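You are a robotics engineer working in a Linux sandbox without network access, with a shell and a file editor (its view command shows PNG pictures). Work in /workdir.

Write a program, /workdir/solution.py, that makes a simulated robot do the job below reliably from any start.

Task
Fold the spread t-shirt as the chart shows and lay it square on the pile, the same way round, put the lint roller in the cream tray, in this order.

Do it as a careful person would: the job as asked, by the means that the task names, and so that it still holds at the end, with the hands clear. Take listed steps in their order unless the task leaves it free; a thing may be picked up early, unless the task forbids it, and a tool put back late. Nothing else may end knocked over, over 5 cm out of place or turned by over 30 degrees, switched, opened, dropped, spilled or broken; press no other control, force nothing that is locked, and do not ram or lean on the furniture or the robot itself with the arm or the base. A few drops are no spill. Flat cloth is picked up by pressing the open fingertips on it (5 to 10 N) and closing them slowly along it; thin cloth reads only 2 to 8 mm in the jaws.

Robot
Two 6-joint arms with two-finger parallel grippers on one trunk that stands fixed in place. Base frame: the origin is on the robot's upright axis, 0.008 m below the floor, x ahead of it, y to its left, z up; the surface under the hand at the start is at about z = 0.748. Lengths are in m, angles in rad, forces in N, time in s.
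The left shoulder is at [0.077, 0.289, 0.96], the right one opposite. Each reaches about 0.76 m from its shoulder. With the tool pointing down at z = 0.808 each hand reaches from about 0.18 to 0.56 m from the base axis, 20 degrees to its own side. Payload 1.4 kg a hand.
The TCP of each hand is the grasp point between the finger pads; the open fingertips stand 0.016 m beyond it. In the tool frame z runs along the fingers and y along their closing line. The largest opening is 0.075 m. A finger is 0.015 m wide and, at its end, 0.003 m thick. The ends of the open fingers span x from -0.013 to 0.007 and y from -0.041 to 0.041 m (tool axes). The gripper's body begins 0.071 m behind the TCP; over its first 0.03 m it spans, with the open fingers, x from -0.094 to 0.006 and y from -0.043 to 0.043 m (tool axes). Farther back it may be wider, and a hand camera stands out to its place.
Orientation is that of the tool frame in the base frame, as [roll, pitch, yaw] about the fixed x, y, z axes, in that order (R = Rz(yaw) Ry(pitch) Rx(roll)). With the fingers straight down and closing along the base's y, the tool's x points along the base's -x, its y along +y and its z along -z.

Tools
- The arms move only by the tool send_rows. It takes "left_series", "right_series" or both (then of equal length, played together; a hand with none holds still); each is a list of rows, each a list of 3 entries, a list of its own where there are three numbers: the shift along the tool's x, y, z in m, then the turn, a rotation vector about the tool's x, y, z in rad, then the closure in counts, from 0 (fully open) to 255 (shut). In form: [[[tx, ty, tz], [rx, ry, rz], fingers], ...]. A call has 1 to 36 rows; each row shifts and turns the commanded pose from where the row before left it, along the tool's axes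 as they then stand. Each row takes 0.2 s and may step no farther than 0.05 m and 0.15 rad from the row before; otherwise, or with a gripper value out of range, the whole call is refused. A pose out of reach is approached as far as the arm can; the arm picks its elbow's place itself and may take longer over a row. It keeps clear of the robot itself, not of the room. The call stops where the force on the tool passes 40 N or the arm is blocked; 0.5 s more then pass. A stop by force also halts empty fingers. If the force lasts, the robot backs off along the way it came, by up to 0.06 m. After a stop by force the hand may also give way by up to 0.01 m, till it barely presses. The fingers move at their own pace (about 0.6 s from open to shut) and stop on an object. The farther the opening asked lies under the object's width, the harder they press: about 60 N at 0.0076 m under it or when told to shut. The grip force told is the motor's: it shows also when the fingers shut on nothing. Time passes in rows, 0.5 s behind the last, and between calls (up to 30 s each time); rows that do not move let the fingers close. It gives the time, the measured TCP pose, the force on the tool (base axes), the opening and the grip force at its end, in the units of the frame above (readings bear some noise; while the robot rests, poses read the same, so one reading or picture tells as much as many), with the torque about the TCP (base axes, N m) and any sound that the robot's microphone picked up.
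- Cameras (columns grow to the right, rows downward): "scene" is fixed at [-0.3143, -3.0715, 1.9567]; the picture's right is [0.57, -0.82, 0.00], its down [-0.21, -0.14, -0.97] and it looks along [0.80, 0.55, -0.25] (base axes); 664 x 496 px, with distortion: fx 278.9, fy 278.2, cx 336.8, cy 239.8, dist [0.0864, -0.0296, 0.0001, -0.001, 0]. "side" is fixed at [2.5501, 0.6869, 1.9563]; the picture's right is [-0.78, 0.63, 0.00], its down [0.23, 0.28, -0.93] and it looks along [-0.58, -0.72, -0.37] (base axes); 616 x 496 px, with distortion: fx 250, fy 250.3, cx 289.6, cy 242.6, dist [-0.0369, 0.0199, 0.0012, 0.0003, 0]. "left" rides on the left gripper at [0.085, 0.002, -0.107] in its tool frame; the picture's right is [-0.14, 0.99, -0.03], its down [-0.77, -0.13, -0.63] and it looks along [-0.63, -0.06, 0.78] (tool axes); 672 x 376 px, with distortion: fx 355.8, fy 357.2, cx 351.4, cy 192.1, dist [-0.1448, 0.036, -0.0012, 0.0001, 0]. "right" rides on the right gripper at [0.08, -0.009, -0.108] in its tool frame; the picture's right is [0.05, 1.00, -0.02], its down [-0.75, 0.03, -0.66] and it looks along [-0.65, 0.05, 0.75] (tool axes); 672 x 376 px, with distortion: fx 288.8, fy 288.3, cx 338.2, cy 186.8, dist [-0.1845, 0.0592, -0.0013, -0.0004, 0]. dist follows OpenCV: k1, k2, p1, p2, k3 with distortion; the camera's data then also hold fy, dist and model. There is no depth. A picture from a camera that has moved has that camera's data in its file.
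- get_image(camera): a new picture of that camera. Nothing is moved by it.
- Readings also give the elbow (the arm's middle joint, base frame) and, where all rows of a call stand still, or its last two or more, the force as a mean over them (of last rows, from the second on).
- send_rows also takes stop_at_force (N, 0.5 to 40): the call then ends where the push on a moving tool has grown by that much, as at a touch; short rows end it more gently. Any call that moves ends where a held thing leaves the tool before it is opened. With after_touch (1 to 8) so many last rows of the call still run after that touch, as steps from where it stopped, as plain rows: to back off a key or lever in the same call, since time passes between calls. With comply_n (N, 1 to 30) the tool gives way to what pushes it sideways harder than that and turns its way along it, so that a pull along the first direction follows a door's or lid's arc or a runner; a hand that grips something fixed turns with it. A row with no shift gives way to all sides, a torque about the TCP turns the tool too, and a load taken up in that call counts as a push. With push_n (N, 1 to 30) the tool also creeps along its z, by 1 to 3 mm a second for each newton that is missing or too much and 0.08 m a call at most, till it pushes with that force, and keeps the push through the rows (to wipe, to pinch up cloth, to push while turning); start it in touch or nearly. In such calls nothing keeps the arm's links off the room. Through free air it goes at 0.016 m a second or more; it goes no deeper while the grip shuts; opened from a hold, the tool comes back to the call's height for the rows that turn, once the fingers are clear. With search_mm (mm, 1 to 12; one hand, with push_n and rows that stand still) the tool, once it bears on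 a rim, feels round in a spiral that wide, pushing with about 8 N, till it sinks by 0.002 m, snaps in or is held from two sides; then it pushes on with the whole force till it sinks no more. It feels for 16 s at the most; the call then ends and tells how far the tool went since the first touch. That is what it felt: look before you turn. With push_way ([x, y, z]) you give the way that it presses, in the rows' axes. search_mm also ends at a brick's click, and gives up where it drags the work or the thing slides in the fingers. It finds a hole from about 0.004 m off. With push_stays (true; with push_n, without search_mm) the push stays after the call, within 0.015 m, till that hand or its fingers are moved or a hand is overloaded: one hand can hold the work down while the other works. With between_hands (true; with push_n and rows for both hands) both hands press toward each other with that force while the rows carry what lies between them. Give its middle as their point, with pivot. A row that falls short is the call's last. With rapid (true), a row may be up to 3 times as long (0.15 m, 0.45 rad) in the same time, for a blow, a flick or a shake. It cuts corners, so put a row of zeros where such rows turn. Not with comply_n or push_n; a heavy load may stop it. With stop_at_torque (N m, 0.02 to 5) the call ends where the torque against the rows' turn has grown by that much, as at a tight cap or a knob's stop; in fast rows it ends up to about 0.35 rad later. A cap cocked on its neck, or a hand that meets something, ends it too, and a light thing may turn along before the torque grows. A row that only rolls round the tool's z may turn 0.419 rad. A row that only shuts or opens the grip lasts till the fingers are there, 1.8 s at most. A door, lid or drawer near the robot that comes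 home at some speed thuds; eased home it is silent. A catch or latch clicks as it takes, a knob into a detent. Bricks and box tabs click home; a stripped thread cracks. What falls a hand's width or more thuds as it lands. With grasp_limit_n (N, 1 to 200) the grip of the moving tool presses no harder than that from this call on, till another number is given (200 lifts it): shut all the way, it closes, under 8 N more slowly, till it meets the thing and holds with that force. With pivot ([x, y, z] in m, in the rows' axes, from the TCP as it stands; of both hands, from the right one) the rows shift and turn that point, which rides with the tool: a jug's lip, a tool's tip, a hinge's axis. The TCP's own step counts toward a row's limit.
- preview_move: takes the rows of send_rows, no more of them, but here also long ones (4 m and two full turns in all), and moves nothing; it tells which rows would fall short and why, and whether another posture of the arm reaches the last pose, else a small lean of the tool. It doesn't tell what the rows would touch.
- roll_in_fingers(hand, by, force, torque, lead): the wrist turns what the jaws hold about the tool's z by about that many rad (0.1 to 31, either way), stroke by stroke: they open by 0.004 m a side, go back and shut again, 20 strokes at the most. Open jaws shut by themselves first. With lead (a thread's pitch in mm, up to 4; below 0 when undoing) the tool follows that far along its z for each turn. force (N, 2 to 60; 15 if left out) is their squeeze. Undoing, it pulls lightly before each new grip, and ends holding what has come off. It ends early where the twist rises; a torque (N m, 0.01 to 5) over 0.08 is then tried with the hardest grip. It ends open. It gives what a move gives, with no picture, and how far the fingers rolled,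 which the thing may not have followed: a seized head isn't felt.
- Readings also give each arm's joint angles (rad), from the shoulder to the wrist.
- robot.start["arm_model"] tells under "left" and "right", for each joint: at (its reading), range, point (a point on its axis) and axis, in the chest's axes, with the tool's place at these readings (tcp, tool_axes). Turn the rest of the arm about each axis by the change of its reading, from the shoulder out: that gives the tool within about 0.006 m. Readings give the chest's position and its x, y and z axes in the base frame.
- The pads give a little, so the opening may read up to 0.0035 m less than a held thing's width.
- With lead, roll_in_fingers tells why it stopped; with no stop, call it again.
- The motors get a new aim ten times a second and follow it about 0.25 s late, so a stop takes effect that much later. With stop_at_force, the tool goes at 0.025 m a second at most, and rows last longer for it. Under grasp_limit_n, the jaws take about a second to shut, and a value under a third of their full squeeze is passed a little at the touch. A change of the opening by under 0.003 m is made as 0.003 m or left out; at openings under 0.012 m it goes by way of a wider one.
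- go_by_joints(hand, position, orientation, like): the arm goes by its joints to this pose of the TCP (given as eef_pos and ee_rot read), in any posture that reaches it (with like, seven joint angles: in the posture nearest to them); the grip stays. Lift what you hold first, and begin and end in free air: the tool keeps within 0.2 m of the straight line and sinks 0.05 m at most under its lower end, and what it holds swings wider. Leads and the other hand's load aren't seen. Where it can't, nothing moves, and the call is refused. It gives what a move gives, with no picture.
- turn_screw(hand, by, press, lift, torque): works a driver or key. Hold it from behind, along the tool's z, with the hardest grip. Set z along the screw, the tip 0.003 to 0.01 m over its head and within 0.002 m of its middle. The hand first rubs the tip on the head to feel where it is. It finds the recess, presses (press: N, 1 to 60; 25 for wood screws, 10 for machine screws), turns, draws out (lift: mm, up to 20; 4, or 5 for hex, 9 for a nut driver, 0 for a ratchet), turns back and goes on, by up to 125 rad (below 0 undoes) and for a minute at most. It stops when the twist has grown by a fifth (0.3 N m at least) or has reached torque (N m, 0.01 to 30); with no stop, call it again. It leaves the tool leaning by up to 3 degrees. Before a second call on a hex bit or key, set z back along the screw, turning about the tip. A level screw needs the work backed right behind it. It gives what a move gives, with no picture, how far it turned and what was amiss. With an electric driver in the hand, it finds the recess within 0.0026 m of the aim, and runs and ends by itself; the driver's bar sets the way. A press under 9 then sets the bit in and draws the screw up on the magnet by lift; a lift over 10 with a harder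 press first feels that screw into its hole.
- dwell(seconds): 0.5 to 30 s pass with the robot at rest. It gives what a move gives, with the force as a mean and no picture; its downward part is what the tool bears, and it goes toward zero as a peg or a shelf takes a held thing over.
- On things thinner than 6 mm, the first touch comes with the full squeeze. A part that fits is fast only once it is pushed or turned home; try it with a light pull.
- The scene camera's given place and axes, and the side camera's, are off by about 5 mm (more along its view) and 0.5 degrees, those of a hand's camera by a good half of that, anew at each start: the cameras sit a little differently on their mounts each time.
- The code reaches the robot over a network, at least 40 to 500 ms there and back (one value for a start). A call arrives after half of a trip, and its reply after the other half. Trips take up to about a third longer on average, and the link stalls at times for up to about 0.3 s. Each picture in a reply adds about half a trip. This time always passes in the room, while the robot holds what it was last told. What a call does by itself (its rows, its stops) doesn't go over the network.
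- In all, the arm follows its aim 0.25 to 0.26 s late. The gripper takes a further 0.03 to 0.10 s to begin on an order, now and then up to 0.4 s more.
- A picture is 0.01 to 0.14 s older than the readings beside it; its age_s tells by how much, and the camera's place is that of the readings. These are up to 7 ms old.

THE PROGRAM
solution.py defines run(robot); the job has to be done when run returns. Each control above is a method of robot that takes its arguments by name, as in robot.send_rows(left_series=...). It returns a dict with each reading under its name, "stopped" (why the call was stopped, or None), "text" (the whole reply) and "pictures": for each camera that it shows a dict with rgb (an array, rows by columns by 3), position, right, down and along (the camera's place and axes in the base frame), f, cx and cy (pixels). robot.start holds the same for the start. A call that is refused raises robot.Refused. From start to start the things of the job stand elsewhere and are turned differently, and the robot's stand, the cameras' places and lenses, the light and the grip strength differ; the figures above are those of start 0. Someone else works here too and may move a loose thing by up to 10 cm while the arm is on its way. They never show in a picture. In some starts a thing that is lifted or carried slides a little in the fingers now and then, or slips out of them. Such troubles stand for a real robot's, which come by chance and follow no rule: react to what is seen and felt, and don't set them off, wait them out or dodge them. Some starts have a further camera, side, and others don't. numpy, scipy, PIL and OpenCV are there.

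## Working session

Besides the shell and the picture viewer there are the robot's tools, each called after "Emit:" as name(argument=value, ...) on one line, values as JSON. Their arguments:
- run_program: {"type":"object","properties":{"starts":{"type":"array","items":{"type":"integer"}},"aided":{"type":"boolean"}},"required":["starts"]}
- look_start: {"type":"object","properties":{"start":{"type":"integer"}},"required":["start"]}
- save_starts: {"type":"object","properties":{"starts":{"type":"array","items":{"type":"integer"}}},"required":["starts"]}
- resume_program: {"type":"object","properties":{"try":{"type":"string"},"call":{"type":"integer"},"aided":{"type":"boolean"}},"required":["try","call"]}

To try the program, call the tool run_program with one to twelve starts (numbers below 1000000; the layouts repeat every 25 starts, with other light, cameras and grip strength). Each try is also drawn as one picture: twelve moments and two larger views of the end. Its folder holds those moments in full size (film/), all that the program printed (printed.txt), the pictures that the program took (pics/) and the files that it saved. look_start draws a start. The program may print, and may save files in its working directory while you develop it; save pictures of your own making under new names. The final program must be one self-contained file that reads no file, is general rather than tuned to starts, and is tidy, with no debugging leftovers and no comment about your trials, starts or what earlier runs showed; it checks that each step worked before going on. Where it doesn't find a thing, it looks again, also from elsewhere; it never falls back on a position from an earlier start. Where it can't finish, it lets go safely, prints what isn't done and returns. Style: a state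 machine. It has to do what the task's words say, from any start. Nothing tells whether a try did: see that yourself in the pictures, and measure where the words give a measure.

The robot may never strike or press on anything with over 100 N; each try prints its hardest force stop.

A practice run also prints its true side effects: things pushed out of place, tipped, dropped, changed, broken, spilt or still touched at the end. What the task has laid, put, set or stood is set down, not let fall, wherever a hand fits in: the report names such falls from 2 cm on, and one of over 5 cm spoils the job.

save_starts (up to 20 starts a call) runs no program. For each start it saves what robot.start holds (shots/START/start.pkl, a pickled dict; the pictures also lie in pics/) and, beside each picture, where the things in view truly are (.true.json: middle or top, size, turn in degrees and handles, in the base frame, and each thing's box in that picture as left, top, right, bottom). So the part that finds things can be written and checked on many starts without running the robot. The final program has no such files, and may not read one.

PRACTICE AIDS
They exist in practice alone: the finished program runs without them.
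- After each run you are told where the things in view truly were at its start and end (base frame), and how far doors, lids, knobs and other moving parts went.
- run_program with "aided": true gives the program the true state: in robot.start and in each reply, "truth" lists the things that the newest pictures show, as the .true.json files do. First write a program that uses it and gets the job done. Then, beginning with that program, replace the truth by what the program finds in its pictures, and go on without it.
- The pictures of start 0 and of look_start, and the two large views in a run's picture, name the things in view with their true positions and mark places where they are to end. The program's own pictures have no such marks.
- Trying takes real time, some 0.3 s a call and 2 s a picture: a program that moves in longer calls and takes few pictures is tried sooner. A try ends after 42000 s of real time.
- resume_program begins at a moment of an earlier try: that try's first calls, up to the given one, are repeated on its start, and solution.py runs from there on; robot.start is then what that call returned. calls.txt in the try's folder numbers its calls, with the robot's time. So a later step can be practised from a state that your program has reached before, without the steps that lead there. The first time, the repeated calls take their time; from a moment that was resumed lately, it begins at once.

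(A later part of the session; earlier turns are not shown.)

```bash
cd /workdir && cat src/d_top.py src/e_rig.py
```

```text
# ---------------------------------------------------------------- finding cloth

def teal(view):
    """The pixels that show the shirts' cloth."""
    red, green, blue = cv2.split(cv2.GaussianBlur(view.rgb.astype(np.float32), (0, 0), 0.8))
    return (green - red > 0.1 * (green + red) + 3) & (blue - red > 0.03 * (blue + red))


def cloth(view):
    """The pixels of the shirts with their prints."""
    plain = teal(view) & view.clear
    return ndimage.binary_fill_holes(cv2.morphologyEx(plain.astype(np.uint8), cv2.MORPH_CLOSE, disc(4)))


def folded(view):
    """The pixels of folded shirts, whose print may run over their edge."""
    plain = cv2.morphologyEx(view.painted(cloth).astype(np.uint8), cv2.MORPH_OPEN, disc(1))
    for contour in cv2.findContours(plain, cv2.RETR_EXTERNAL, cv2.CHAIN_APPROX_SIMPLE)[0]:
        cv2.fillConvexPoly(plain, cv2.convexHull(contour), 1)
    return plain


def motif(view):
    """The pixels of the orange glass that is printed on the shirts' chest."""
    red, green, blue = cv2.split(view.rgb.astype(np.float32))
    return (view.painted(folded) > 0) & (red > 1.2 * green) & (red > 1.6 * blue)


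def scarlet(view):
    """The pixels of the lint roller's red handle."""
    red, green, blue = cv2.split(cv2.GaussianBlur(view.rgb.astype(np.float32), (0, 0), 0.8))
    plain = (red > 1.8 * green + 5) & (red > 1.55 * blue) & (view.painted(cloth) == 0)
    return cv2.morphologyEx(plain.astype(np.uint8), cv2.MORPH_CLOSE, disc(3))


def ridge(view):
    """The pixels of thin bright lines, such as the tray's rim."""
    grey = np.log(cv2.GaussianBlur(view.rgb.mean(2, dtype=np.float32), (0, 0), 0.9) + 20)
    lettering = cv2.dilate(cv2.morphologyEx(grey, cv2.MORPH_BLACKHAT, disc(3)), disc(7)) > 0.3
    return (cv2.morphologyEx(grey, cv2.MORPH_TOPHAT, disc(4)) > 0.035) & ~lettering & (view.painted(cloth) == 0)


def disc(radius):
    return cv2.getStructuringElement(cv2.MORPH_ELLIPSE, (2 * radius + 1, 2 * radius + 1))


# Half a t-shirt from hem corner to neck: distance from the hem and from the middle.
HEM_CORNER, ARMPIT, CUFF_END, SLEEVE_TIP, SHOULDER, NECK = PATTERN = np.array(
    [(0.0, 0.1665), (0.252, 0.1665), (0.248, 0.204), (0.336, 0.256), (0.402, 0.138), (0.437, 0.057)])
PACKET = (0.228, 0.19)
TRAY = (0.248, 0.087)
ROLLER = (0.18, 0.04)


def mirrored(half):
    """A counter-clockwise outline from its left half."""
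    half = np.array(half)
    return np.r_[half * (1, -1), half[::-1]]


def shirt_outline(scale=1.0):
    """A flat t-shirt, in the frame of its hem's middle."""
    return scale * mirrored([*PATTERN, NECK - (0.008, 0.027)])


def half_folded_outline(at_hem, at_collar):
    """The shirt with its left side folded in at these distances from its middle."""
    ahead, left = shirt_outline().T
    return np.c_[ahead, np.minimum(left, at_hem + (at_collar - at_hem) * ahead / NECK[0])]


def strip_outline(at_hem, at_collar, length):
    """The shirt with both sides folded in to these widths."""
    return mirrored([(0.0, at_hem / 2), (length - 0.018, at_collar / 2), (length, 0.055), (length - 0.008, 0.03)])


def packet_outline(length, width):
    """A folded shirt, about its middle."""
    return mirrored([(0.0, width / 2 - 0.025), (0.015, width / 2 - 0.004), (length - 0.022, width / 2),
                     (length, 0.05)]) - (length / 2, 0)


def handle_outline(scale=1.0):
    """The lint roller's handle, about the middle of the flange between it and the roll."""
    return scale * mirrored([(-0.084, 0.008), (-0.04, 0.0105), (-0.005, 0.009), (-0.004, 0.02), (0.004, 0.02)])


def tray_outline(length, width):
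    """The tray's rim, about its middle."""
    return mirrored([(-length / 2, width / 2 - 0.007), (0.007 - length / 2, width / 2),
                     (length / 2 - 0.007, width / 2), (length / 2, width / 2 - 0.007)])


class TopView:
    """Where pictures show something on one level around a point, as seen from above.

    `share` is the part of the pictures that has to agree; a high one cuts a thick thing's sides away.
    """
    STEP = 0.002

    def __init__(self, views, centre, reach, paint=cloth, share=0.5):
        size = (int(2 * reach / self.STEP) + 1,) * 2
        self.corner, self.z = np.asarray(centre[:2]) - reach, centre[2]
        self.grid = self.corner + self.STEP * np.indices(size).transpose(1, 2, 0)
        points = np.dstack([self.grid, np.full(size, centre[2])])
        votes, weights = np.zeros(size), np.zeros(size)
        for view in views:
            values, visible = view.sample(view.painted(paint), points)
            weight = visible * ((view.p[2] - centre[2]) / np.linalg.norm(points - view.p, axis=2)) ** 5
            votes += weight * values
            weights += weight
        self.seen = weights > 0.004
        self.votes = votes / np.maximum(weights, 1e-9)
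        self.value = np.clip(0.5 + (self.votes - share) / (2 * min(share, 1 - share)), 0, 1)
        self.mask = self.seen & (self.value > 0.5)

    def within(self, corners, margin):
        """The cells in or near a polygon."""
        cells = np.zeros(self.mask.shape, np.uint8)
        cv2.fillPoly(cells, [np.rint((corners - self.corner) / self.STEP).astype(np.int32)[:, ::-1].copy()], 1)
        return cv2.dilate(cells, disc(int(margin / self.STEP))) > 0

    def joined(self, corners):
        """The cells of all patches that reach into a polygon."""
        return ndimage.binary_propagation(self.mask & self.within(corners, 0.0), mask=self.mask)

    def surplus(self, corners, margin):
        """The area that sticks out of a polygon by more than a margin."""
        return (self.joined(corners) & ~self.within(corners, margin)).sum() * self.STEP ** 2

    def confirms(self, corners):
        """The share of a polygon's visible outline that has an edge close by."""
        inside = self.within(corners, 0.0)
        outline = inside & ~ndimage.binary_erosion(inside) & ndimage.binary_erosion(self.seen, disc(3))
        edge = self.mask & ndimage.binary_dilation(self.seen & ~self.mask)
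        return (1 + ndimage.binary_dilation(edge, disc(5))[outline].sum()) / (1 + outline.sum())

    def read(self, image, points):
        cells = np.moveaxis((np.asarray(points) - self.corner) / self.STEP, -1, 0)
        return ndimage.map_coordinates(image.astype(np.float32), cells, order=1)

    def edges(self, points, normals, reach):
        """How far along each outward normal the nearest edge lies; nan where there is none."""
        steps = np.arange(-reach, reach + 1e-9, 0.001)
        rays = points[:, None] + steps[:, None] * normals[:, None]
        inside, seen = self.read(self.value, rays) > 0.5, self.read(self.seen, rays) > 0.999
        crossing = inside[:, :-1] & ~inside[:, 1:] & seen[:, :-1] & seen[:, 1:]
        nearest = np.where(crossing, np.abs(steps[:-1]), np.inf).argmin(1)
        return np.where(crossing.any(1), steps[nearest] + 0.0005, np.nan)

    def edge_near(self, point, normal, reach=0.025):
        """A point moved along a normal onto the edge that is seen there."""
        points = point + np.linspace(-0.012, 0.012, 7)[:, None] * left_of(normal)
        offsets = self.edges(points, np.tile(normal, (7, 1)), reach)
        return point + normal * (np.nanmedian(offsets) if np.isfinite(offsets).sum() > 2 else 0.0)

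    def search(self, outline, headings):
        """The frame in which an outline covers most of what is seen, with nothing around it."""
        picture, grid, cell = self.evidence()[::3, ::3].astype(np.float32), self.grid[::3, ::3], 3 * self.STEP
        half = int(np.linalg.norm(outline, axis=1).max() / cell) + 6
        found = []
        for heading in headings:
            inside = np.zeros((2 * half + 1, 2 * half + 1), np.uint8)
            corners = np.rint(Frame((0, 0), heading).at(*outline.T) / cell).astype(np.int32) + half
            cv2.fillPoly(inside, [corners[:, ::-1].copy()], 1)
            score = cv2.filter2D(picture, -1, self.stencil(inside), borderType=cv2.BORDER_CONSTANT)
            best = np.unravel_index(score.argmax(), score.shape)
            found.append((score[best], Frame(grid[best], heading)))
        return max(found, key=lambda f: f[0])[1]

    def evidence(self):
        return np.where(self.seen, 2.0 * self.mask - 1, 0)

    def stencil(self, inside):
        return 2.0 * inside - cv2.dilate(inside, disc(4))

    def fit(self, shape, sizes, frame, part=lambda ahead, left: True):
        """Draw a shape onto the edges near it. Gives its frame and sizes, and the share of it that fits."""
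        corners = shape(*sizes)
        lengths = np.linalg.norm(np.roll(corners, -1, 0) - corners, axis=1)
        spots = np.interp(np.arange(0.003, lengths.sum(), 0.006), np.r_[0, lengths.cumsum()], np.arange(len(corners) + 1))
        side, along = spots.astype(int), spots[:, None] % 1

        def rim(values):
            corners = Frame(values[:2], values[2]).at(*shape(*values[3:]).T)
            run = (np.roll(corners, -1, 0) - corners)[side]
            return corners[side] + along * run, run[:, ::-1] * (1, -1) / (np.linalg.norm(run, axis=1)[:, None] + 1e-9)

        values = first = np.r_[frame.origin, frame.heading, sizes]
        wanted = part(*frame.of(rim(values)[0]).T) & np.ones(len(side), bool)
        for reach in (0.035, 0.025, 0.018, 0.012):
            points, normals = rim(values)
            offsets = self.edges(points, normals, reach)
            met = np.isfinite(offsets) & wanted
            goals = points + offsets[:, None] * normals
            values = least_squares(lambda v: np.r_[((rim(v)[0] - goals) * normals).sum(1)[met], 0.05 * (v - first)],
                                   values, loss="soft_l1", f_scale=0.003).x
        visible = wanted & (self.read(self.seen, points) > 0.999)
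        return Frame(values[:2], values[2]), values[3:], met.sum() / max(visible.sum(), 0.6 * wanted.sum())

    def find(self, shape, sizes, heading, spread):
        """Like fit, for a shape that lies anywhere in view at about that heading."""
        return self.fit(shape, sizes, self.search(shape(*sizes), heading + np.arange(-spread, spread + 0.01, 0.08)))


class RimView(TopView):
    """A top view in which a thing shows as a line with nothing beside it."""

    def evidence(self):
        return cv2.dilate(self.seen * self.value, disc(2))

    def stencil(self, inside):
        line = inside - cv2.erode(inside, disc(1))
        beside = cv2.erode(inside, disc(3)) + cv2.dilate(inside, disc(5)) - cv2.dilate(inside, disc(2))
        return line / line.sum() - 1.5 * beside / beside.sum()


class Thing(Frame):
    """Something that has been found: its middle and heading, its length and width, and its height."""

    def __init__(self, frame, sizes, z):
        super().__init__(frame.origin, frame.heading)
        self.sizes, self.z = np.array(sizes), z


def in_focus(views, near, reach, paint, levels):
    """The top view of the level on which the pictures agree best."""
    return max((TopView(views, at_height(near, z), reach, paint) for z in levels),
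               key=lambda top: (top.votes ** 3).sum() / (top.votes.sum() + 1))


def find_pile(views, table, near, reach):
    """The top shirt of the pile, which is the only cloth that stands high above the table."""
    high = TopView(views, at_height(near, table + 0.05), reach, folded, 0.8)
    middle = high.search(0.11 * np.array([way(a) for a in np.arange(0, 6.2, 0.4)]), [0.0]).origin
    printed = in_focus(views, middle, 0.11, motif, table + np.arange(0.03, 0.12, 0.004))
    if printed.mask.sum() < 150:
        raise NotFound("no print shows on top of the pile")
    to_collar = heading_of(middle - np.median(printed.grid[printed.mask], 0))
    top = TopView(views, at_height(middle, printed.z - 0.01), 0.2, folded, 0.8)
    frame, sizes, share = top.find(packet_outline, PACKET, to_collar, 0.56)
    if share < 0.7:
        raise NotFound("the pile's outline isn't clear")
    return Thing(frame, sizes, printed.z)


def find_handle(views, centre, reach):
    """The middle of the lint roller, and the way from its handle to its roll."""
    top = TopView(views, centre, reach, scarlet, 0.3)
    frame, (scale,), share = top.find(handle_outline, [1.0], 0.0, np.pi)
    ahead, left = frame.of(top.grid[top.joined(frame.at(*handle_outline(scale).T))]).T
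    if share < 0.6 or len(ahead) < 150 or not 0.065 < np.ptp(ahead) < 0.125 or np.ptp(left) > 0.065:
        raise NotFound("the lint roller isn't to be seen")
    if np.ptp(left[ahead < ahead.min() + 0.015]) > np.ptp(left[ahead > ahead.max() - 0.015]):
        frame = frame.moved(ahead.min() + 0.005, turn=np.pi)
    return Thing(frame, ROLLER, centre[2])


def find_roller(views, table, near, reach):
    """The lint roller, also where it lies on something."""
    near = find_handle(views, at_height(near, table + 0.02), reach).at(-0.04)
    z = in_focus(views, near, 0.07, scarlet, table + np.arange(0.012, 0.06, 0.004)).z
    return find_handle(views, at_height(near, max(table + 0.016, z - 0.01)), 0.12)


def find_tray(views, table, near, reach):
    """The middle of the tray, and the way along it."""
    top = RimView(views, at_height(near, table + 0.031), reach, ridge, 0.3)
    frame, sizes, share = top.find(tray_outline, TRAY, QUARTER, QUARTER)
    if share < 0.45 or (np.abs(sizes - TRAY) > 0.025).any():
        raise NotFound("the tray isn't to be seen")
    return Thing(frame, sizes, top.z)


# ---------------------------------------------------------------- moving

class Pose:
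    """The fingertips' place, the hand's heading and lean, the opening, and the force to bear down with.

    Heading and lean give way where the arm needs it; with `level`, only so that both fingertips stay level.
    """

    def __init__(self, tip, heading, lean=(0.0, 0.0), gap=0.0, press=0.0, level=0.0):
        self.tip, self.heading, self.lean = np.array(tip, float), heading, np.array(lean, float)
        self.gap, self.press, self.level = gap, press, level

    @classmethod
    def of(cls, tip, R, gap):
        lean = np.arccos(np.clip(-R[2, 2], -1, 1)) * unit(R[:2, 2])
        roll = tool_axes(0.0, lean).T @ R
        return cls(tip, np.arctan2(roll[0, 1], roll[0, 0]), lean, gap)

    @property
    def R(self):
        return tool_axes(self.heading, self.lean)

    def but(self, shift=(0.0, 0.0, 0.0), **changes):
        return Pose(**{**vars(self), "tip": self.tip + shift, **changes})

    def above(self, z):
        return self.but(max(z - self.tip[2], 0.0) * UP, press=0.0, level=0.0)

    def toward(self, goal, share):
        return Pose(**{name: value + share * (getattr(goal, name) - value) for name, value in vars(self).items()})

    def riding(self, frame, moved):
        """This pose carried along as a frame moves."""
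        turn = Frame((0, 0), moved.heading - frame.heading)
        return self.but(tip=at_height(moved.at(*frame.of(self.tip)), self.tip[2]),
                        heading=self.heading + turn.heading, lean=turn.at(*self.lean))


def viewpoint(tip, heading, lean=(0, 0), side=1.0):
    """An open hand's pose from degrees; side -1 mirrors it."""
    return Pose(np.multiply(tip, (1, side, 1)), side * np.radians(heading), np.radians(lean) * (1, side), WIDEST)


FREE_AIR = 0.125    # the fingertips' least height over the table on their way
ARM_GAP = 0.032
READY = {hand: viewpoint((0.3, 0.32, 0.98), 0, side=side) for hand, side in SIDE.items()}


class Rig:
    """Both arms, driven by true fingertip poses."""

    def __init__(self, robot):
        self.robot = robot
        self.arms = {hand: Arm(robot.start, hand) for hand in HANDS}
        self.table = 0.0
        self.take_goals()

    def take_goals(self):
        """Take the present aims as the poses from which the next move starts."""
        self.goal = {hand: Pose.of(*arm.tip_pose(arm.aim_joints), arm.gap) for hand, arm in self.arms.items()}

    def tip(self, hand):
        arm = self.arms[hand]
        return arm.tip_pose(arm.joints)[0]

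    def lag(self, hand):
        """How far the fingertips rest short of their aim, on the level."""
        arm = self.arms[hand]
        return at_height(np.clip(arm.tip_pose(arm.aim_joints)[0] - self.tip(hand), -0.01, 0.01), 0.0)

    def look(self, poses):
        """A picture from each of these hands' poses."""
        self.travel(poses, rest=2)
        return [self.picture(hand) for hand in poses]

    def picture(self, hand):
        return View(self.robot.get_image(camera=hand)["pictures"][hand], self.arms[hand], self.arms[OTHER[hand]])

    def move(self, routes, **pace):
        self.send(self.plan(routes, **pace))

    def travel(self, poses, speed=0.25, rest=0):
        """Go through free air, by the first way on which the arms keep clear."""
        rise = {hand: self.goal[hand].above(self.table + FREE_AIR) for hand in poses}
        over = {hand: pose.above(self.table + FREE_AIR) for hand, pose in poses.items()}
        aside = {hand: READY[hand].but(gap=pose.gap) for hand, pose in poses.items()}
        detours = [[]] + [[{**rise, hand: over[hand]}] for hand in poses] + [[aside]]
        detours += [[aside, {**aside, hand: over[hand]}] for hand in poses]
        self.send(first_that_works(
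            lambda detour: self.plan({hand: [stage[hand] for stage in [rise, *detour, over, poses]] for hand in poses},
                                     speed=speed, spin=1.2, rest=rest, tolerance=0.02), detours))

    def plan(self, routes, speed=0.15, spin=0.6, jaws=0.12, rest=0, tolerance=0.006):
        """Poses and motor angles, row by row, through each hand's list of poses with the hands in step."""
        routes = {hand: [route] if isinstance(route, Pose) else route for hand, route in routes.items()}
        steps = [{hand: self.goal[hand] for hand in routes}]
        for k in range(max(map(len, routes.values()))):
            legs = {hand: (steps[-1][hand], route[min(k, len(route) - 1)]) for hand, route in routes.items()}
            seconds = max(max(norm(b.tip - a.tip) / speed, abs(b.gap - a.gap) / jaws, abs(b.press - a.press) / 15,
                              norm([b.heading - a.heading, *(b.lean - a.lean)]) / spin) for a, b in legs.values())
            count = int(np.ceil(seconds / ROW_TIME - 1e-3))
            steps += [{hand: a.toward(b, (i + 1) / count) for hand, (a, b) in legs.items()} for i in range(count)]
        joints, plan = {hand: arm.aim_joints for hand, arm in self.arms.items()}, []
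        for step in steps[1:]:
            joints = self.solve(step, joints, tolerance)
            plan.append({hand: (pose, joints[hand]) for hand, pose in step.items()})
        return plan + plan[-1:] * rest

    def solve(self, poses, joints, tolerance=0.006, point=(0.0, 0.0, TIP)):
        """Motor angles near these for the poses, with the arms clear of the trunk, the table and each other."""
        bodies = {hand: Body(self.arms[hand], q) for hand, q in joints.items()}
        low, high = np.hstack([(self.arms[hand].low, self.arms[hand].high) for hand in poses])
        q, pace, last = np.hstack([joints[hand] for hand in poses]), 1.0, 0.0
        for _ in range(60):
            terms = [({hand: slopes}, misses) for hand, pose in poses.items()
                     for slopes, misses in [*bodies[hand].wishes(pose, point), *bodies[hand].hindrances(self.table)]]
            if len(bodies) == 2:
                left, right = bodies["left"], bodies["right"]
                i, j, depths, apart = left.overlaps(left.balls, Body.BEYOND_ELBOW, right.balls, right.balls,
                                                    Body.RADII + ARM_GAP)
                terms.append(({"left": left.slopes(i, apart), "right": right.slopes(j, -apart)}, depths))
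            J = np.block([[slopes.get(hand, np.zeros((len(misses), 6))) for hand in poses] for slopes, misses in terms])
            miss = np.hstack([misses for _, misses in terms])
            step = lsq_linear(100 * np.r_[J, 0.005 * np.eye(len(q))], 100 * np.r_[miss, np.zeros(len(q))],
                              (np.maximum(low - q, -0.2), np.minimum(high - q, 0.2)), method="bvls").x
            pace = 0.6 * pace if np.sum(step * last) < 0 else min(1.0, 1.1 * pace)
            last = pace * step
            if np.abs(last).max() < 5e-4:
                break
            q = q + last
            bodies.update({hand: Body(self.arms[hand], part) for hand, part in zip(poses, q.reshape(-1, 6))})
        short = max(norm(poses[hand].tip - bodies[hand].p - bodies[hand].R @ point) for hand in poses)
        if short > tolerance or np.abs(miss).max() > 0.035:
            raise Unreachable(f"the arms can't get to {[np.round(pose.tip, 2).tolist() for pose in poses.values()]}")
        return {hand: body.q for hand, body in bodies.items()}

    def send(self, plan):
        """Play a plan. A step in which the robot's own guard holds an arm back a little is passed over."""
        while plan:
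            rows, steps = [], []
            for k, step in enumerate(plan):
                rows += self.rows_to(step)
                steps += [k] * (len(rows) - len(steps))
                if len(rows) > 30:
                    break
            plan = plan[steps[self.call(rows) - 1] + 1:]

    def rows_to(self, step):
        """Aim at a step of a plan; give the rows that lead there."""
        legs = {}
        for hand, (pose, joints) in step.items():
            arm = self.arms[hand]
            (p0, R0), arm.aim = arm.aim, arm.chain(arm.pressing(joints, pose.press))[:2]
            arm.aim_joints, arm.gap, self.goal[hand] = joints, pose.gap, pose
            closure = int(round(255 * np.clip(1 - pose.gap / WIDEST, 0, 1)))
            legs[hand] = (R0, arm.aim[0] - p0, rotvec(R0.T @ arm.aim[1]), closure)
        parts = 1 + int(max(max(norm(shift) / 0.049, norm(turn) / 0.148) for _, shift, turn, _ in legs.values()))
        return [{hand: [np.round((R0 @ rot(turn * i / parts)).T @ shift / parts, 7).tolist(),
                        np.round(turn / parts, 7).tolist(), closure]
                 for hand, (R0, shift, turn, closure) in legs.items()} for i in range(parts)]

    def shut(self, hands, force):
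        """Close the jaws slowly till they hold with that force."""
        for hand in hands:
            self.arms[hand].gap, self.goal[hand] = 0.0, self.goal[hand].but(gap=0.0)
        self.call([{hand: [[0, 0, 0], [0, 0, 0], 255] for hand in hands}], grasp_limit_n=force)

    def call(self, rows, **options):
        """Send rows; give the number of those that were played."""
        hands = list(rows[0])
        reply = self.robot.send_rows(**{hand + "_series": [row[hand] for row in rows] for hand in hands}, **options)
        for arm in self.arms.values():
            arm.read(reply)
        stop, held_back = reply["stopped"], re.search(r"out of reach.*?row (\d+).*?short by ([\d.]+) m", reply["text"])
        if not stop and not held_back:
            return len(rows)
        for hand in hands:
            if not stop:    # how far the aim was cut back isn't told, so it is set to where the hand stands
                self.robot.go_by_joints(hand=hand, position=reply[hand + "_eef_pos"], orientation=reply[hand + "_ee_rot"],
                                        like=reply[hand + "_joint angles"])
            self.arms[hand].halt()
        self.take_goals()
        if stop or float(held_back[2]) > 0.035:
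            raise (Slip if "left the tool" in str(stop) else Blocked)(stop or held_back[0])
        return int(held_back[1])
```

```bash
cd /workdir && cat src/f_grip.py src/g_job.py
```

```text
# ---------------------------------------------------------------- handling cloth

IN_SIGHT = (-0.1, 0.0, 0.235)   # the middle of what a hand's camera sees past the fingers, in the tool's axes
THINNEST = 0.0013   # the least opening at which the jaws have a safe hold of cloth
HALF_SHUT = 0.031


def looking_at(rig, hand, target, heading):
    """A pose from which the hand's camera sees a point from as steeply above as the arm allows."""
    arm = rig.arms[hand]
    start = np.array([heading_of(target[:2] - arm.foot) * np.sign(arm.axes[0, 2]), 0.5, 1.5, 1.0, QUARTER, 0.0])
    joints = rig.solve({hand: Pose(target, heading, -0.2 * way(heading))}, {hand: start}, 0.02, IN_SIGHT)
    return Pose.of(*arm.tip_pose(joints[hand]), WIDEST)


def set_down(rig, poses):
    """Bring open fingertips over their places; give the poses that make up for where the soft arms rest."""
    rig.travel({hand: pose.but(0.04 * UP) for hand, pose in poses.items()}, rest=1)
    return {hand: pose.but(rig.lag(hand)) for hand, pose in poses.items()}


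def bear_down(rig, poses, force):
    rig.move({hand: [pose, pose.but(press=force)] for hand, pose in poses.items()}, speed=0.05, tolerance=0.01)


def grip(rig, hands, least, most=0.02, force=CLOTH_GRIP):
    """Shut the jaws; let go again unless each has caught something of the right thickness."""
    rig.shut(hands, force)
    for hand in hands:
        if not least <= rig.arms[hand].opening <= most:
            let_go(rig, hands, 0.06)
            raise Missed(f"the {hand} hand hasn't got a proper hold")


def pinch(rig, poses, force=9.0):
    """Gather the cloth between the open fingertips."""
    bear_down(rig, poses, force)
    grip(rig, poses, THINNEST)


def take_edge(rig, poses, inward, step=0.0, least=THINNEST):
    """Scoop an edge up against the finger that stands on it at each pose's tip, `step` higher than the other one.

    Gives the poses in which the edge is held.
    """
    def astride(hand, pose, gap):
        closing = left_of(way(pose.heading))
        closing *= np.sign(closing @ inward[hand])
        return pose.but(at_height(-closing * gap / 2, step / 2), gap=gap, lean=pose.lean + closing * step / gap)

    wide = {hand: astride(hand, pose, pose.gap) for hand, pose in poses.items()}
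    down = set_down(rig, wide)
    bear_down(rig, down, 9.0)
    rig.move({hand: astride(hand, pose, HALF_SHUT).but(down[hand].tip - wide[hand].tip, press=9.0)
              for hand, pose in poses.items()}, jaws=0.05, tolerance=0.01)
    grip(rig, poses, least)
    return {hand: pose.but(tip=at_height(rig.tip(hand), pose.tip[2]), gap=0.0) for hand, pose in poses.items()}


def carry(rig, *legs, speed):
    """Move held cloth along these routes, pausing after each. If it slips early on, take it back to where it lay."""
    done = []
    for routes in legs:
        plan = rig.plan(routes, speed=speed, rest=1, tolerance=0.01)
        try:
            rig.send(plan)
        except Slip:
            at = int(np.argmin([sum(norm(pose.tip - rig.tip(hand)) for hand, (pose, _) in step.items()) for step in plan]))
            late = routes is legs[-1] and len(done) + at > len(plan) / 2
            rig.send(plan[at:] if late else (done + plan[:at + 1])[::-1])
            return
        done += plan


def let_go(rig, hands, gap):
    """Open the jaws and draw the fingers back along themselves."""
    opened = {hand: rig.goal[hand].but(gap=gap, press=0.0) for hand in hands}
    rig.move(opened, tolerance=0.03)
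    back = {hand: pose.but(-0.035 * pose.R[:, 2]) for hand, pose in opened.items()}
    rig.move({hand: [pose, pose.but(0.03 * UP)] for hand, pose in back.items()}, speed=0.1, tolerance=0.03)


def turning_over(held, end, rise):
    """Poses that swing a held edge over to its end pose like a page."""
    return [held.toward(end, share).but(tip=held.toward(end, (1 - np.cos(np.pi * share)) / 2).tip
                                        + (rise * np.sin(np.pi * share) + 0.008 * (1 - share)) * UP)
            for share in np.linspace(0, 1, 11)]


def by_hand(stages):
    """Each hand's route from a list of poses for both."""
    return {hand: [stage[hand] for stage in stages] for hand in stages[0]}



def beside(pile, roller):
    """The lint roller's frame, moved away from the pile till no part of it reaches over that."""
    while (np.abs(pile.of(roller.at(np.linspace(-0.09, 0.1, 9)))) < pile.sizes / 2 + 0.04).all(1).any():
        roller = Frame(roller.origin + 0.004 * unit(roller.origin - pile.origin), roller.heading)
    return roller


# ---------------------------------------------------------------- the job

# Fingertip place, heading and lean (degrees) of the left hand; the right one mirrors them.
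LOOK_ROUND = [{hand: viewpoint(*pose, side) for hand, side in SIDE.items()} for pose in [
    ((0.25, 0.22, 1.00), 0, (0, 0)), ((0.20, 0.20, 0.94), 20, (-15, 0)),
    ((0.30, 0.16, 0.94), 50, (10, -18)), ((0.42, 0.20, 0.97), 0, (2, 0)),
    ((0.46, 0.17, 0.89), -15, (25, -10)), ((0.44, 0.38, 0.92), -85, (15, 10)),
    ((0.30, 0.44, 0.98), -50, (0, 0)), ((0.24, 0.30, 0.98), -35, (15, 15))]]
STRETCHED = {"left": viewpoint((0.62, 0.34, 0.89), 90, (30, 0)), "right": viewpoint((0.56, 0.04, 0.89), 75, (28, 15))}

# The side folds' distance from the shirt's middle. It is less at the hem, so that the hem stays hidden.
AT_HEM, AT_COLLAR = 0.095, 0.102
BEND = 0.004        # the cloth that a side fold takes up
HEM_SHORT = 0.025   # how far short of the collar's tips the hem is laid
HEM_GRIP, SHOULDER_GRIP = np.array([(0.018, -AT_HEM - BEND), (0.402, -AT_COLLAR - BEND)])
HANDLE_GRIP = -0.026
STEP = 0.005
HEM_RISE = 0.10
HEM_PATH = None
CUFF_PULL, CUFF_TURN, CUFF_RISE, CUFF_FROM_TIP = 0.0, 0.2, 0.33, 0.03

# The shirt's shape after each fold, and the state that goes on from there.
SHAPES = [(shirt_outline, [1.0], "draw_in"),
          (half_folded_outline, (AT_HEM, AT_COLLAR), "fold_far_side"),
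          (strip_outline, (2 * AT_HEM, 2 * AT_COLLAR, NECK[0]), "fold_hem"),
          (packet_outline, PACKET, "swing_round")]


class Job:
    """The states of the job. Each does one step and names the next state."""

    def __init__(self, robot):
        self.rig = Rig(robot)
        self.visits = Counter()
        self.open_tasks = ["fold the t-shirt and lay it square on the pile", "put the lint roller in the tray"]
        self.folds = 0
        self.table = self.near = self.overview = self.top = self.sizes = None
        self.shirt = self.pile = self.roller = self.tray = None

    def on_table(self, xy, height=0.0):
        return at_height(xy, self.table + height)

    def standing(self, xy, heading, gap):
        """The pose with both open fingertips on the table."""
        return Pose(self.on_table(xy), heading, gap=gap, level=1.0)

    def look_round(self, stages=LOOK_ROUND):
        self.overview = [view for stage in stages for view in self.rig.look(stage)]
        return self.overview

    def look_at(self, *stages, height=0.0):
        """Pictures of places on the table; a stage gives a place and a heading for one hand or both."""
        return [view for stage in stages for view in self.rig.look(
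            {hand: looking_at(self.rig, hand, self.on_table(xy, height), heading) for hand, (xy, heading) in stage.items()})]

    def look_along_shirt(self):
        return self.look_at(*[{"left": (self.shirt.at(0.35, -0.04), heading), "right": (self.shirt.at(0.04, -0.04), heading)}
                              for heading in (0.0, QUARTER)[::(-1) ** (self.folds + 1)]])

    def locate(self, finder, last, headings, height):
        """Look closely where a thing was last seen. If it isn't there, look all round for it first."""
        def closely(near):
            near = near or finder(self.overview, self.table, (0.46, -0.34), 0.36)
            views = self.look_at(*[{"right": (near.origin, heading)} for heading in headings], height=height)
            return finder(views, self.table, near.origin, 0.24)

        try:
            return closely(last)
        except NotFound:
            self.look_round()
            return closely(None)

    def recognise(self, views, centre, heading, spread):
        """Find the shirt in the most folded shape that covers all of it; give the state for that shape."""
        self.top = top = TopView(views, self.on_table(centre, 0.003), 0.42)
        top.mask &= ~top.within(self.pile.at(*packet_outline(*self.pile.sizes).T), 0.06)
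        for folds in range(self.folds, -1, -1):
            shape, sizes, state = SHAPES[folds]
            frame, sizes, share = top.find(shape, sizes, heading, spread if folds else np.pi)
            if share > 0.55 and top.surplus(frame.at(*shape(*sizes).T), 0.025) < 0.002:
                self.folds, self.shirt, self.sizes = folds, Frame(frame.origin, wrap(frame.heading)), sizes
                return state
        raise NotFound("the shirt doesn't lie in any shape of the chart")

    # ------------------------------------------------------------ the t-shirt

    def survey(self):
        """Look round with both hands, and learn from the pictures where the hands and the table truly are."""
        rig = self.rig
        views = self.look_round([*LOOK_ROUND[:4], STRETCHED, *LOOK_ROUND[4:]])
        points = calibrate(rig.arms, views)
        flat = points[(np.abs(points - (0.5, 0.2, 0.75)) < (0.25, 0.25, 0.1)).all(1)]
        flat = flat[np.abs(flat[:, 2] - np.median(flat[:, 2])) < 0.008]
        self.table = rig.table = level(rig.arms, views, points, flat)[1] - 0.004
        rig.take_goals()
        self.pile = find_pile(views, self.table, (0.4, -0.3), 0.32)
        state = self.recognise(views, (0.52, 0.22), 0.0, np.pi)
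        nearest = np.r_[self.shirt.at(*shirt_outline().T), self.pile.at(*packet_outline(*self.pile.sizes).T)][:, 0].min()
        self.near = np.clip(nearest - 0.035, 0.265, 0.32)
        return state

    def inspect(self):
        """See how far the shirt has come to be folded, and go on from there."""
        try:
            return self.recognise(self.look_along_shirt(), self.shirt.at(0.22), self.shirt.heading, 0.24)
        except NotFound:
            return self.recognise(self.look_round(), (0.48, 0.22), self.shirt.heading, 0.8)

    def draw_in(self):
        """Pinch the hem on one side's fold line, and slide the shirt till that side's shoulder is within reach."""
        rig, shirt = self.rig, self.shirt
        poses = set_down(rig, {"left": self.standing(shirt.at(0.25, 0.1), shirt.heading, 0.05),
                               "right": self.standing(shirt.at(*HEM_GRIP), shirt.heading, 0.038)})
        pinch(rig, {"right": poses["right"]})
        poses = {"left": poses["left"].but(press=4.0), "right": poses["right"].but(0.008 * UP, gap=0.0, level=0.0)}
        rig.move({"left": [poses["left"].but(press=0.0), poses["left"]], "right": poses["right"]}, speed=0.06)
        self.shirt = Frame((self.near + 0.01, 0.08), np.radians(30)).moved(*-HEM_GRIP)
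        rig.move({hand: [pose.riding(shirt, shirt.toward(self.shirt, share)) for share in np.linspace(0.2, 1, 5)]
                  for hand, pose in poses.items()}, speed=0.11, tolerance=0.01)
        let_go(rig, ["left"], 0.05)
        return "turn_face_down"

    def turn_face_down(self):
        """Lift the shirt along that fold line and lay it face down, that side and its sleeve folded in."""
        rig = self.rig
        views = self.look_at({"left": (self.shirt.at(0.39, -0.05), self.shirt.heading)})
        top = TopView(views, self.on_table(self.shirt.at(0.3), 0.003), 0.32)
        shirt = top.fit(shirt_outline, [1.0], self.shirt, lambda ahead, left: ahead > 0.24)[0]
        edge = top.edge_near(shirt.at(*SHOULDER_GRIP + (0.017, 0)), shirt.ahead, 0.012)
        pinch(rig, set_down(rig, {"left": self.standing(edge - 0.017 * shirt.ahead, shirt.heading, 0.038)}))

        held = {hand: pose.above(self.table + 0.012) for hand, pose in rig.goal.items()}
        span = rig.tip("left")[:2] - rig.tip("right")[:2]
        first, last = heading_of(span), QUARTER + heading_of(SHOULDER_GRIP - HEM_GRIP)

        def line(corner, heading):
            tips = {"right": corner, "left": corner + at_height(way(heading), 0) * norm(span)}
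            return {hand: Pose(tips[hand], heading) for hand in HANDS}

        def out(distance, height):
            return self.on_table((min(self.near + distance, 0.59), 0.035), height)

        start, slant = held["right"].tip, 1.35
        stages = [held] + [line(start + (out(0.18, 0.375) - start) * (*[ease(1.3 * s - 0.3)] * 2, min(1, 1.4 * s)),
                                first + (slant - first) * ease(1.15 * s - 0.1)) for s in np.linspace(0.1, 1, 10)]
        stages += [line(out(distance, 0.375), slant) for distance in (0.25, 0.32)]
        laying = [(0.3, 0.265), (0.19, 0.155), (0.09, 0.06), (0.05, 0.025), (0.01, 0.015)]
        carry(rig, by_hand(stages), by_hand([line(out(*place), last) for place in laying]), speed=0.145)
        let_go(rig, HANDS, 0.04)
        self.folds, self.shirt = 1, Frame(out(0.0, 0.0), QUARTER).moved(-HEM_GRIP[0], -AT_HEM)
        return "inspect"

    def fold_far_side(self):
        """Fold the other side and its sleeve in, by the hem's corner and the cuff."""
        rig, top, shirt, (at_hem, at_collar) = self.rig, self.top, self.shirt, self.sizes
        cuff = [shirt.at(*corner * (1, -1)) for corner in (SLEEVE_TIP, CUFF_END)]
        inward = {"left": left_of(unit(cuff[0] - cuff[1])), "right": shirt.left}
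        hem = top.edge_near(shirt.at(0.0, 0.025 - HEM_CORNER[1]), -shirt.ahead)
        edges = {"left": cuff[0] + CUFF_FROM_TIP * unit(cuff[1] - cuff[0]), "right": hem + 0.018 * shirt.ahead - 0.025 * shirt.left}
        spots = {hand: top.edge_near(edges[hand], -inward[hand]) + 0.03 * inward[hand] for hand in HANDS}
        hands = [hand for hand in HANDS if top.read(top.mask | ~top.seen, [spots[hand]])[0] > 0.5] or HANDS
        held = take_edge(rig, {hand: self.standing(spots[hand], heading_of(-left_of(inward[hand])), 0.048)
                               for hand in hands}, inward, 0.001)
        crease = (shirt.at(0.0, (at_hem - 3 * AT_HEM) / 2 - BEND), shirt.at(NECK[0], (at_collar - 3 * AT_COLLAR) / 2 - BEND + CUFF_PULL))
        ends = {hand: Pose(self.on_table(reflected(spots[hand], *crease), 0.02), QUARTER + turn, 0.8 * way(turn))
                for hand, turn in (("left", CUFF_TURN), ("right", 0.0))}
        carry(rig, {hand: turning_over(held[hand], ends[hand], CUFF_RISE * norm(ends[hand].tip - held[hand].tip))
                    for hand in hands}, speed=0.12)
        let_go(rig, hands, 0.025)
        self.folds = 2
        return "inspect"

    def fold_hem(self):
        """Bring the hem up to the collar."""
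        rig, strip, length = self.rig, self.shirt, self.sizes[2]
        depth, heading = 0.028, strip.heading - QUARTER
        spot = self.top.edge_near(strip.origin, -strip.ahead, 0.012) + depth * strip.ahead
        rig.travel({"right": READY["right"]})
        held = take_edge(rig, {"left": self.standing(spot, heading, 0.046)}, {"left": strip.ahead}, 0.001)
        end = Pose(self.on_table(strip.at(length - HEM_SHORT - depth), 0.03), heading, -0.9 * strip.ahead)
        route = [held["left"].toward(end, turned).but(tip=self.on_table(held["left"].toward(end, gone).tip, height))
                 for gone, height, turned in HEM_PATH] if HEM_PATH else turning_over(held["left"], end, HEM_RISE)
        carry(rig, {"left": route}, speed=0.13)
        let_go(rig, ["left"], 0.03)
        self.folds = 3
        return "inspect"

    def swing_round(self):
        """Slide the packet round under the left hand till both hands can take it."""
        rig, lying = self.rig, self.shirt
        self.shirt = Frame((self.near + 0.12, 0.11), np.radians(195))
        heading = np.radians(30) + lying.heading - self.shirt.heading
        bear_down(rig, set_down(rig, {"left": self.standing(lying.origin, heading, 0.07).but(0.004 * UP)}), 4.0)
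        rig.move({"left": [rig.goal["left"].riding(lying, lying.toward(self.shirt, share)) for share in np.linspace(0.1, 1, 10)]},
                 speed=0.1, tolerance=0.01)
        let_go(rig, ["left"], 0.07)
        return "stack"

    def stack(self):
        """Lift the packet by its folded end, and lay it on the pile with its other face up."""
        rig, middle = self.rig, self.shirt.origin
        rig.travel(READY)
        self.pile = pile = self.locate(find_pile, self.pile, (1.2, 0.0, -1.2), 0.06)
        rig.travel({"right": READY["right"]})
        views = self.look_at(*[{"left": (middle + (dx, 0), heading)} for dx, heading in ((0.04, 1.2), (-0.02, -0.2), (0.04, -QUARTER))])
        top = TopView(views, self.on_table(middle, 0.012), 0.2, folded, 0.8)
        packet, (length, width), share = top.find(packet_outline, PACKET, self.shirt.heading, 0.64)
        if share < 0.55:
            raise NotFound("the folded shirt doesn't lie in the shape that it should")
        if norm(packet.origin - middle) > 0.05 or abs(packet.heading - self.shirt.heading) > 0.35:
            self.shirt = packet
            return "swing_round"
        facing = packet.moved(0.0, turn=-np.pi)

        def pair(frame, z, back=0.0, gap=0.0):
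            return {hand: Pose(at_height(frame.at(0.0, side * (width / 2 - 0.028)), z), frame.heading - QUARTER,
                               back * frame.ahead - side * 0.43 * frame.left, gap, level=float(gap > 0))
                    for hand, side in SIDE.items()}

        end, over = facing.moved(length / 2 - 0.045), pile.moved(0.135)
        take_edge(rig, pair(end, self.table, gap=0.072), dict.fromkeys(HANDS, -facing.ahead), STEP,
                  0.0055 if self.visits["stack"] < 3 else THINNEST)
        lifting = [pair(end.moved(-back), self.table + height) for back, height in
                   [(0.0, 0.02), (0.015, 0.09), (0.06, 0.17), (0.08, 0.28)]]
        lifting += [pair(end.moved(-0.08).toward(over, share), pile.z + 0.225) for share in (0.33, 0.67, 1.0)]
        laying = [pair(over.moved(-back), pile.z + height, lean) for back, height, lean in
                  [(0.0, 0.19, 0.0), (0.05, 0.14, 0.2), (0.125, 0.085, 0.5), (0.175, 0.05, 0.7), (0.103 + length / 2, 0.022, 0.8)]]
        carry(rig, by_hand(lifting), by_hand(laying), speed=0.11)
        let_go(rig, HANDS, 0.025)
        return "check_stack"

    def check_stack(self):
        """See that the pile has grown, and that its new top shirt lies square."""
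        self.rig.travel(READY)
        before, now = self.pile, self.locate(find_pile, self.pile, (-1.2, 0.0, 1.2), 0.08)
        if now.z < before.z + 0.01:
            return "stack"
        if np.abs(before.of(now.at(*packet_outline(*now.sizes).T)) - packet_outline(*before.sizes)).max() < 0.025:
            self.open_tasks.pop(0)
        return "take_roller"

    # ------------------------------------------------------------ the lint roller

    def take_roller(self):
        """Take the lint roller by its handle."""
        rig = self.rig
        self.tray = self.locate(find_tray, self.tray, (1.2, 0.0, -1.2), 0.05)
        self.roller = self.locate(find_roller, self.roller, (-1.2, 0.0, 1.0), 0.02)
        for _ in range(4):
            roller = self.roller
            outward = heading_of(roller.origin - rig.arms["right"].foot)
            heading = outward + wrap(2 * (roller.heading - outward)) / 2
            pose = self.standing(roller.at(HANDLE_GRIP), heading, 0.042).but((roller.z - 0.013 - self.table) * UP)
            self.roller = find_handle(rig.look({"right": pose.but(0.09 * UP)}), at_height(roller.origin, roller.z), 0.2)
            if norm(self.roller.at(HANDLE_GRIP) - pose.tip[:2]) < 0.012 and abs(wrap(self.roller.heading - roller.heading)) < 0.15:
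                break
        else:
            raise NotFound("the lint roller doesn't stay in its place")
        rig.move({"right": pose.but(rig.lag("right"))}, speed=0.1)
        grip(rig, ["right"], 0.009, 0.028, 30.0)
        return "lay_roller"

    def lay_roller(self):
        """Carry the lint roller low round the pile, and set it down along the tray."""
        rig, roller, tray, pile = self.rig, self.roller, self.tray, self.pile
        held = rig.goal["right"].but(tip=self.on_table(roller.at(HANDLE_GRIP), 0.005), level=0.0)
        outward = heading_of(tray.origin - rig.arms["right"].foot)
        handy = outward + 0.56 * np.sign(left_of(way(outward)) @ (pile.origin - tray.origin))
        goal = Frame(tray.origin, roller.heading + handy + wrap(2 * (tray.heading - handy)) / 2 - held.heading)
        frames = [roller, *[beside(pile, roller.toward(goal, share)) for share in np.linspace(0.1, 0.9, 9)], goal]
        rig.move({"right": [held.riding(roller, frame).but(0.06 * UP) for frame in frames + [goal.moved(0.07)]]}, speed=0.12, rest=2, tolerance=0.01)
        self.peek("over")
        rig.move({"right": held.riding(roller, goal).but(0.06 * UP)}, speed=0.12, rest=1, tolerance=0.01)
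        rig.move({"right": held.riding(roller, goal).but(rig.lag("right") + 0.006 * UP)}, speed=0.05, tolerance=0.01)
        let_go(rig, ["right"], 0.034)
        self.roller = goal
        return "check_roller"

    def check_roller(self):
        """See that both ends of the lint roller lie within the tray's rim."""
        self.tray = self.locate(find_tray, self.tray, (1.2, 0.0, -1.2), 0.05)
        self.roller = self.locate(find_roller, self.roller, (-1.2, 0.0, 1.2), 0.05)
        if (np.abs(self.tray.of(self.roller.at(np.array([-0.085, 0.09])))) > np.divide(TRAY, 2) - 0.004).any():
            return "take_roller"
        self.open_tasks.pop()
        return None


# The state that follows when a state's grip fails or its thing isn't where it was; else the state is tried again.
FALLBACK = {"draw_in": "inspect", "lay_roller": "take_roller"}


def run(robot):
    job, state = Job(robot), "survey"
    try:
        while state:
            job.visits[state] += 1
            if job.visits[state] > (12 if state == "inspect" else 5):
                raise Trouble(f"the step '{state}' keeps failing")
            try:
                state = getattr(job, state)()
            except (Missed, Slip, NotFound):
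                state = FALLBACK.get(state, state)
    except (Trouble, robot.Refused) as problem:
        print("Stopped:", problem)
    job.rig.travel(READY)
    for task in job.open_tasks:
        print("Not done:", task)
```

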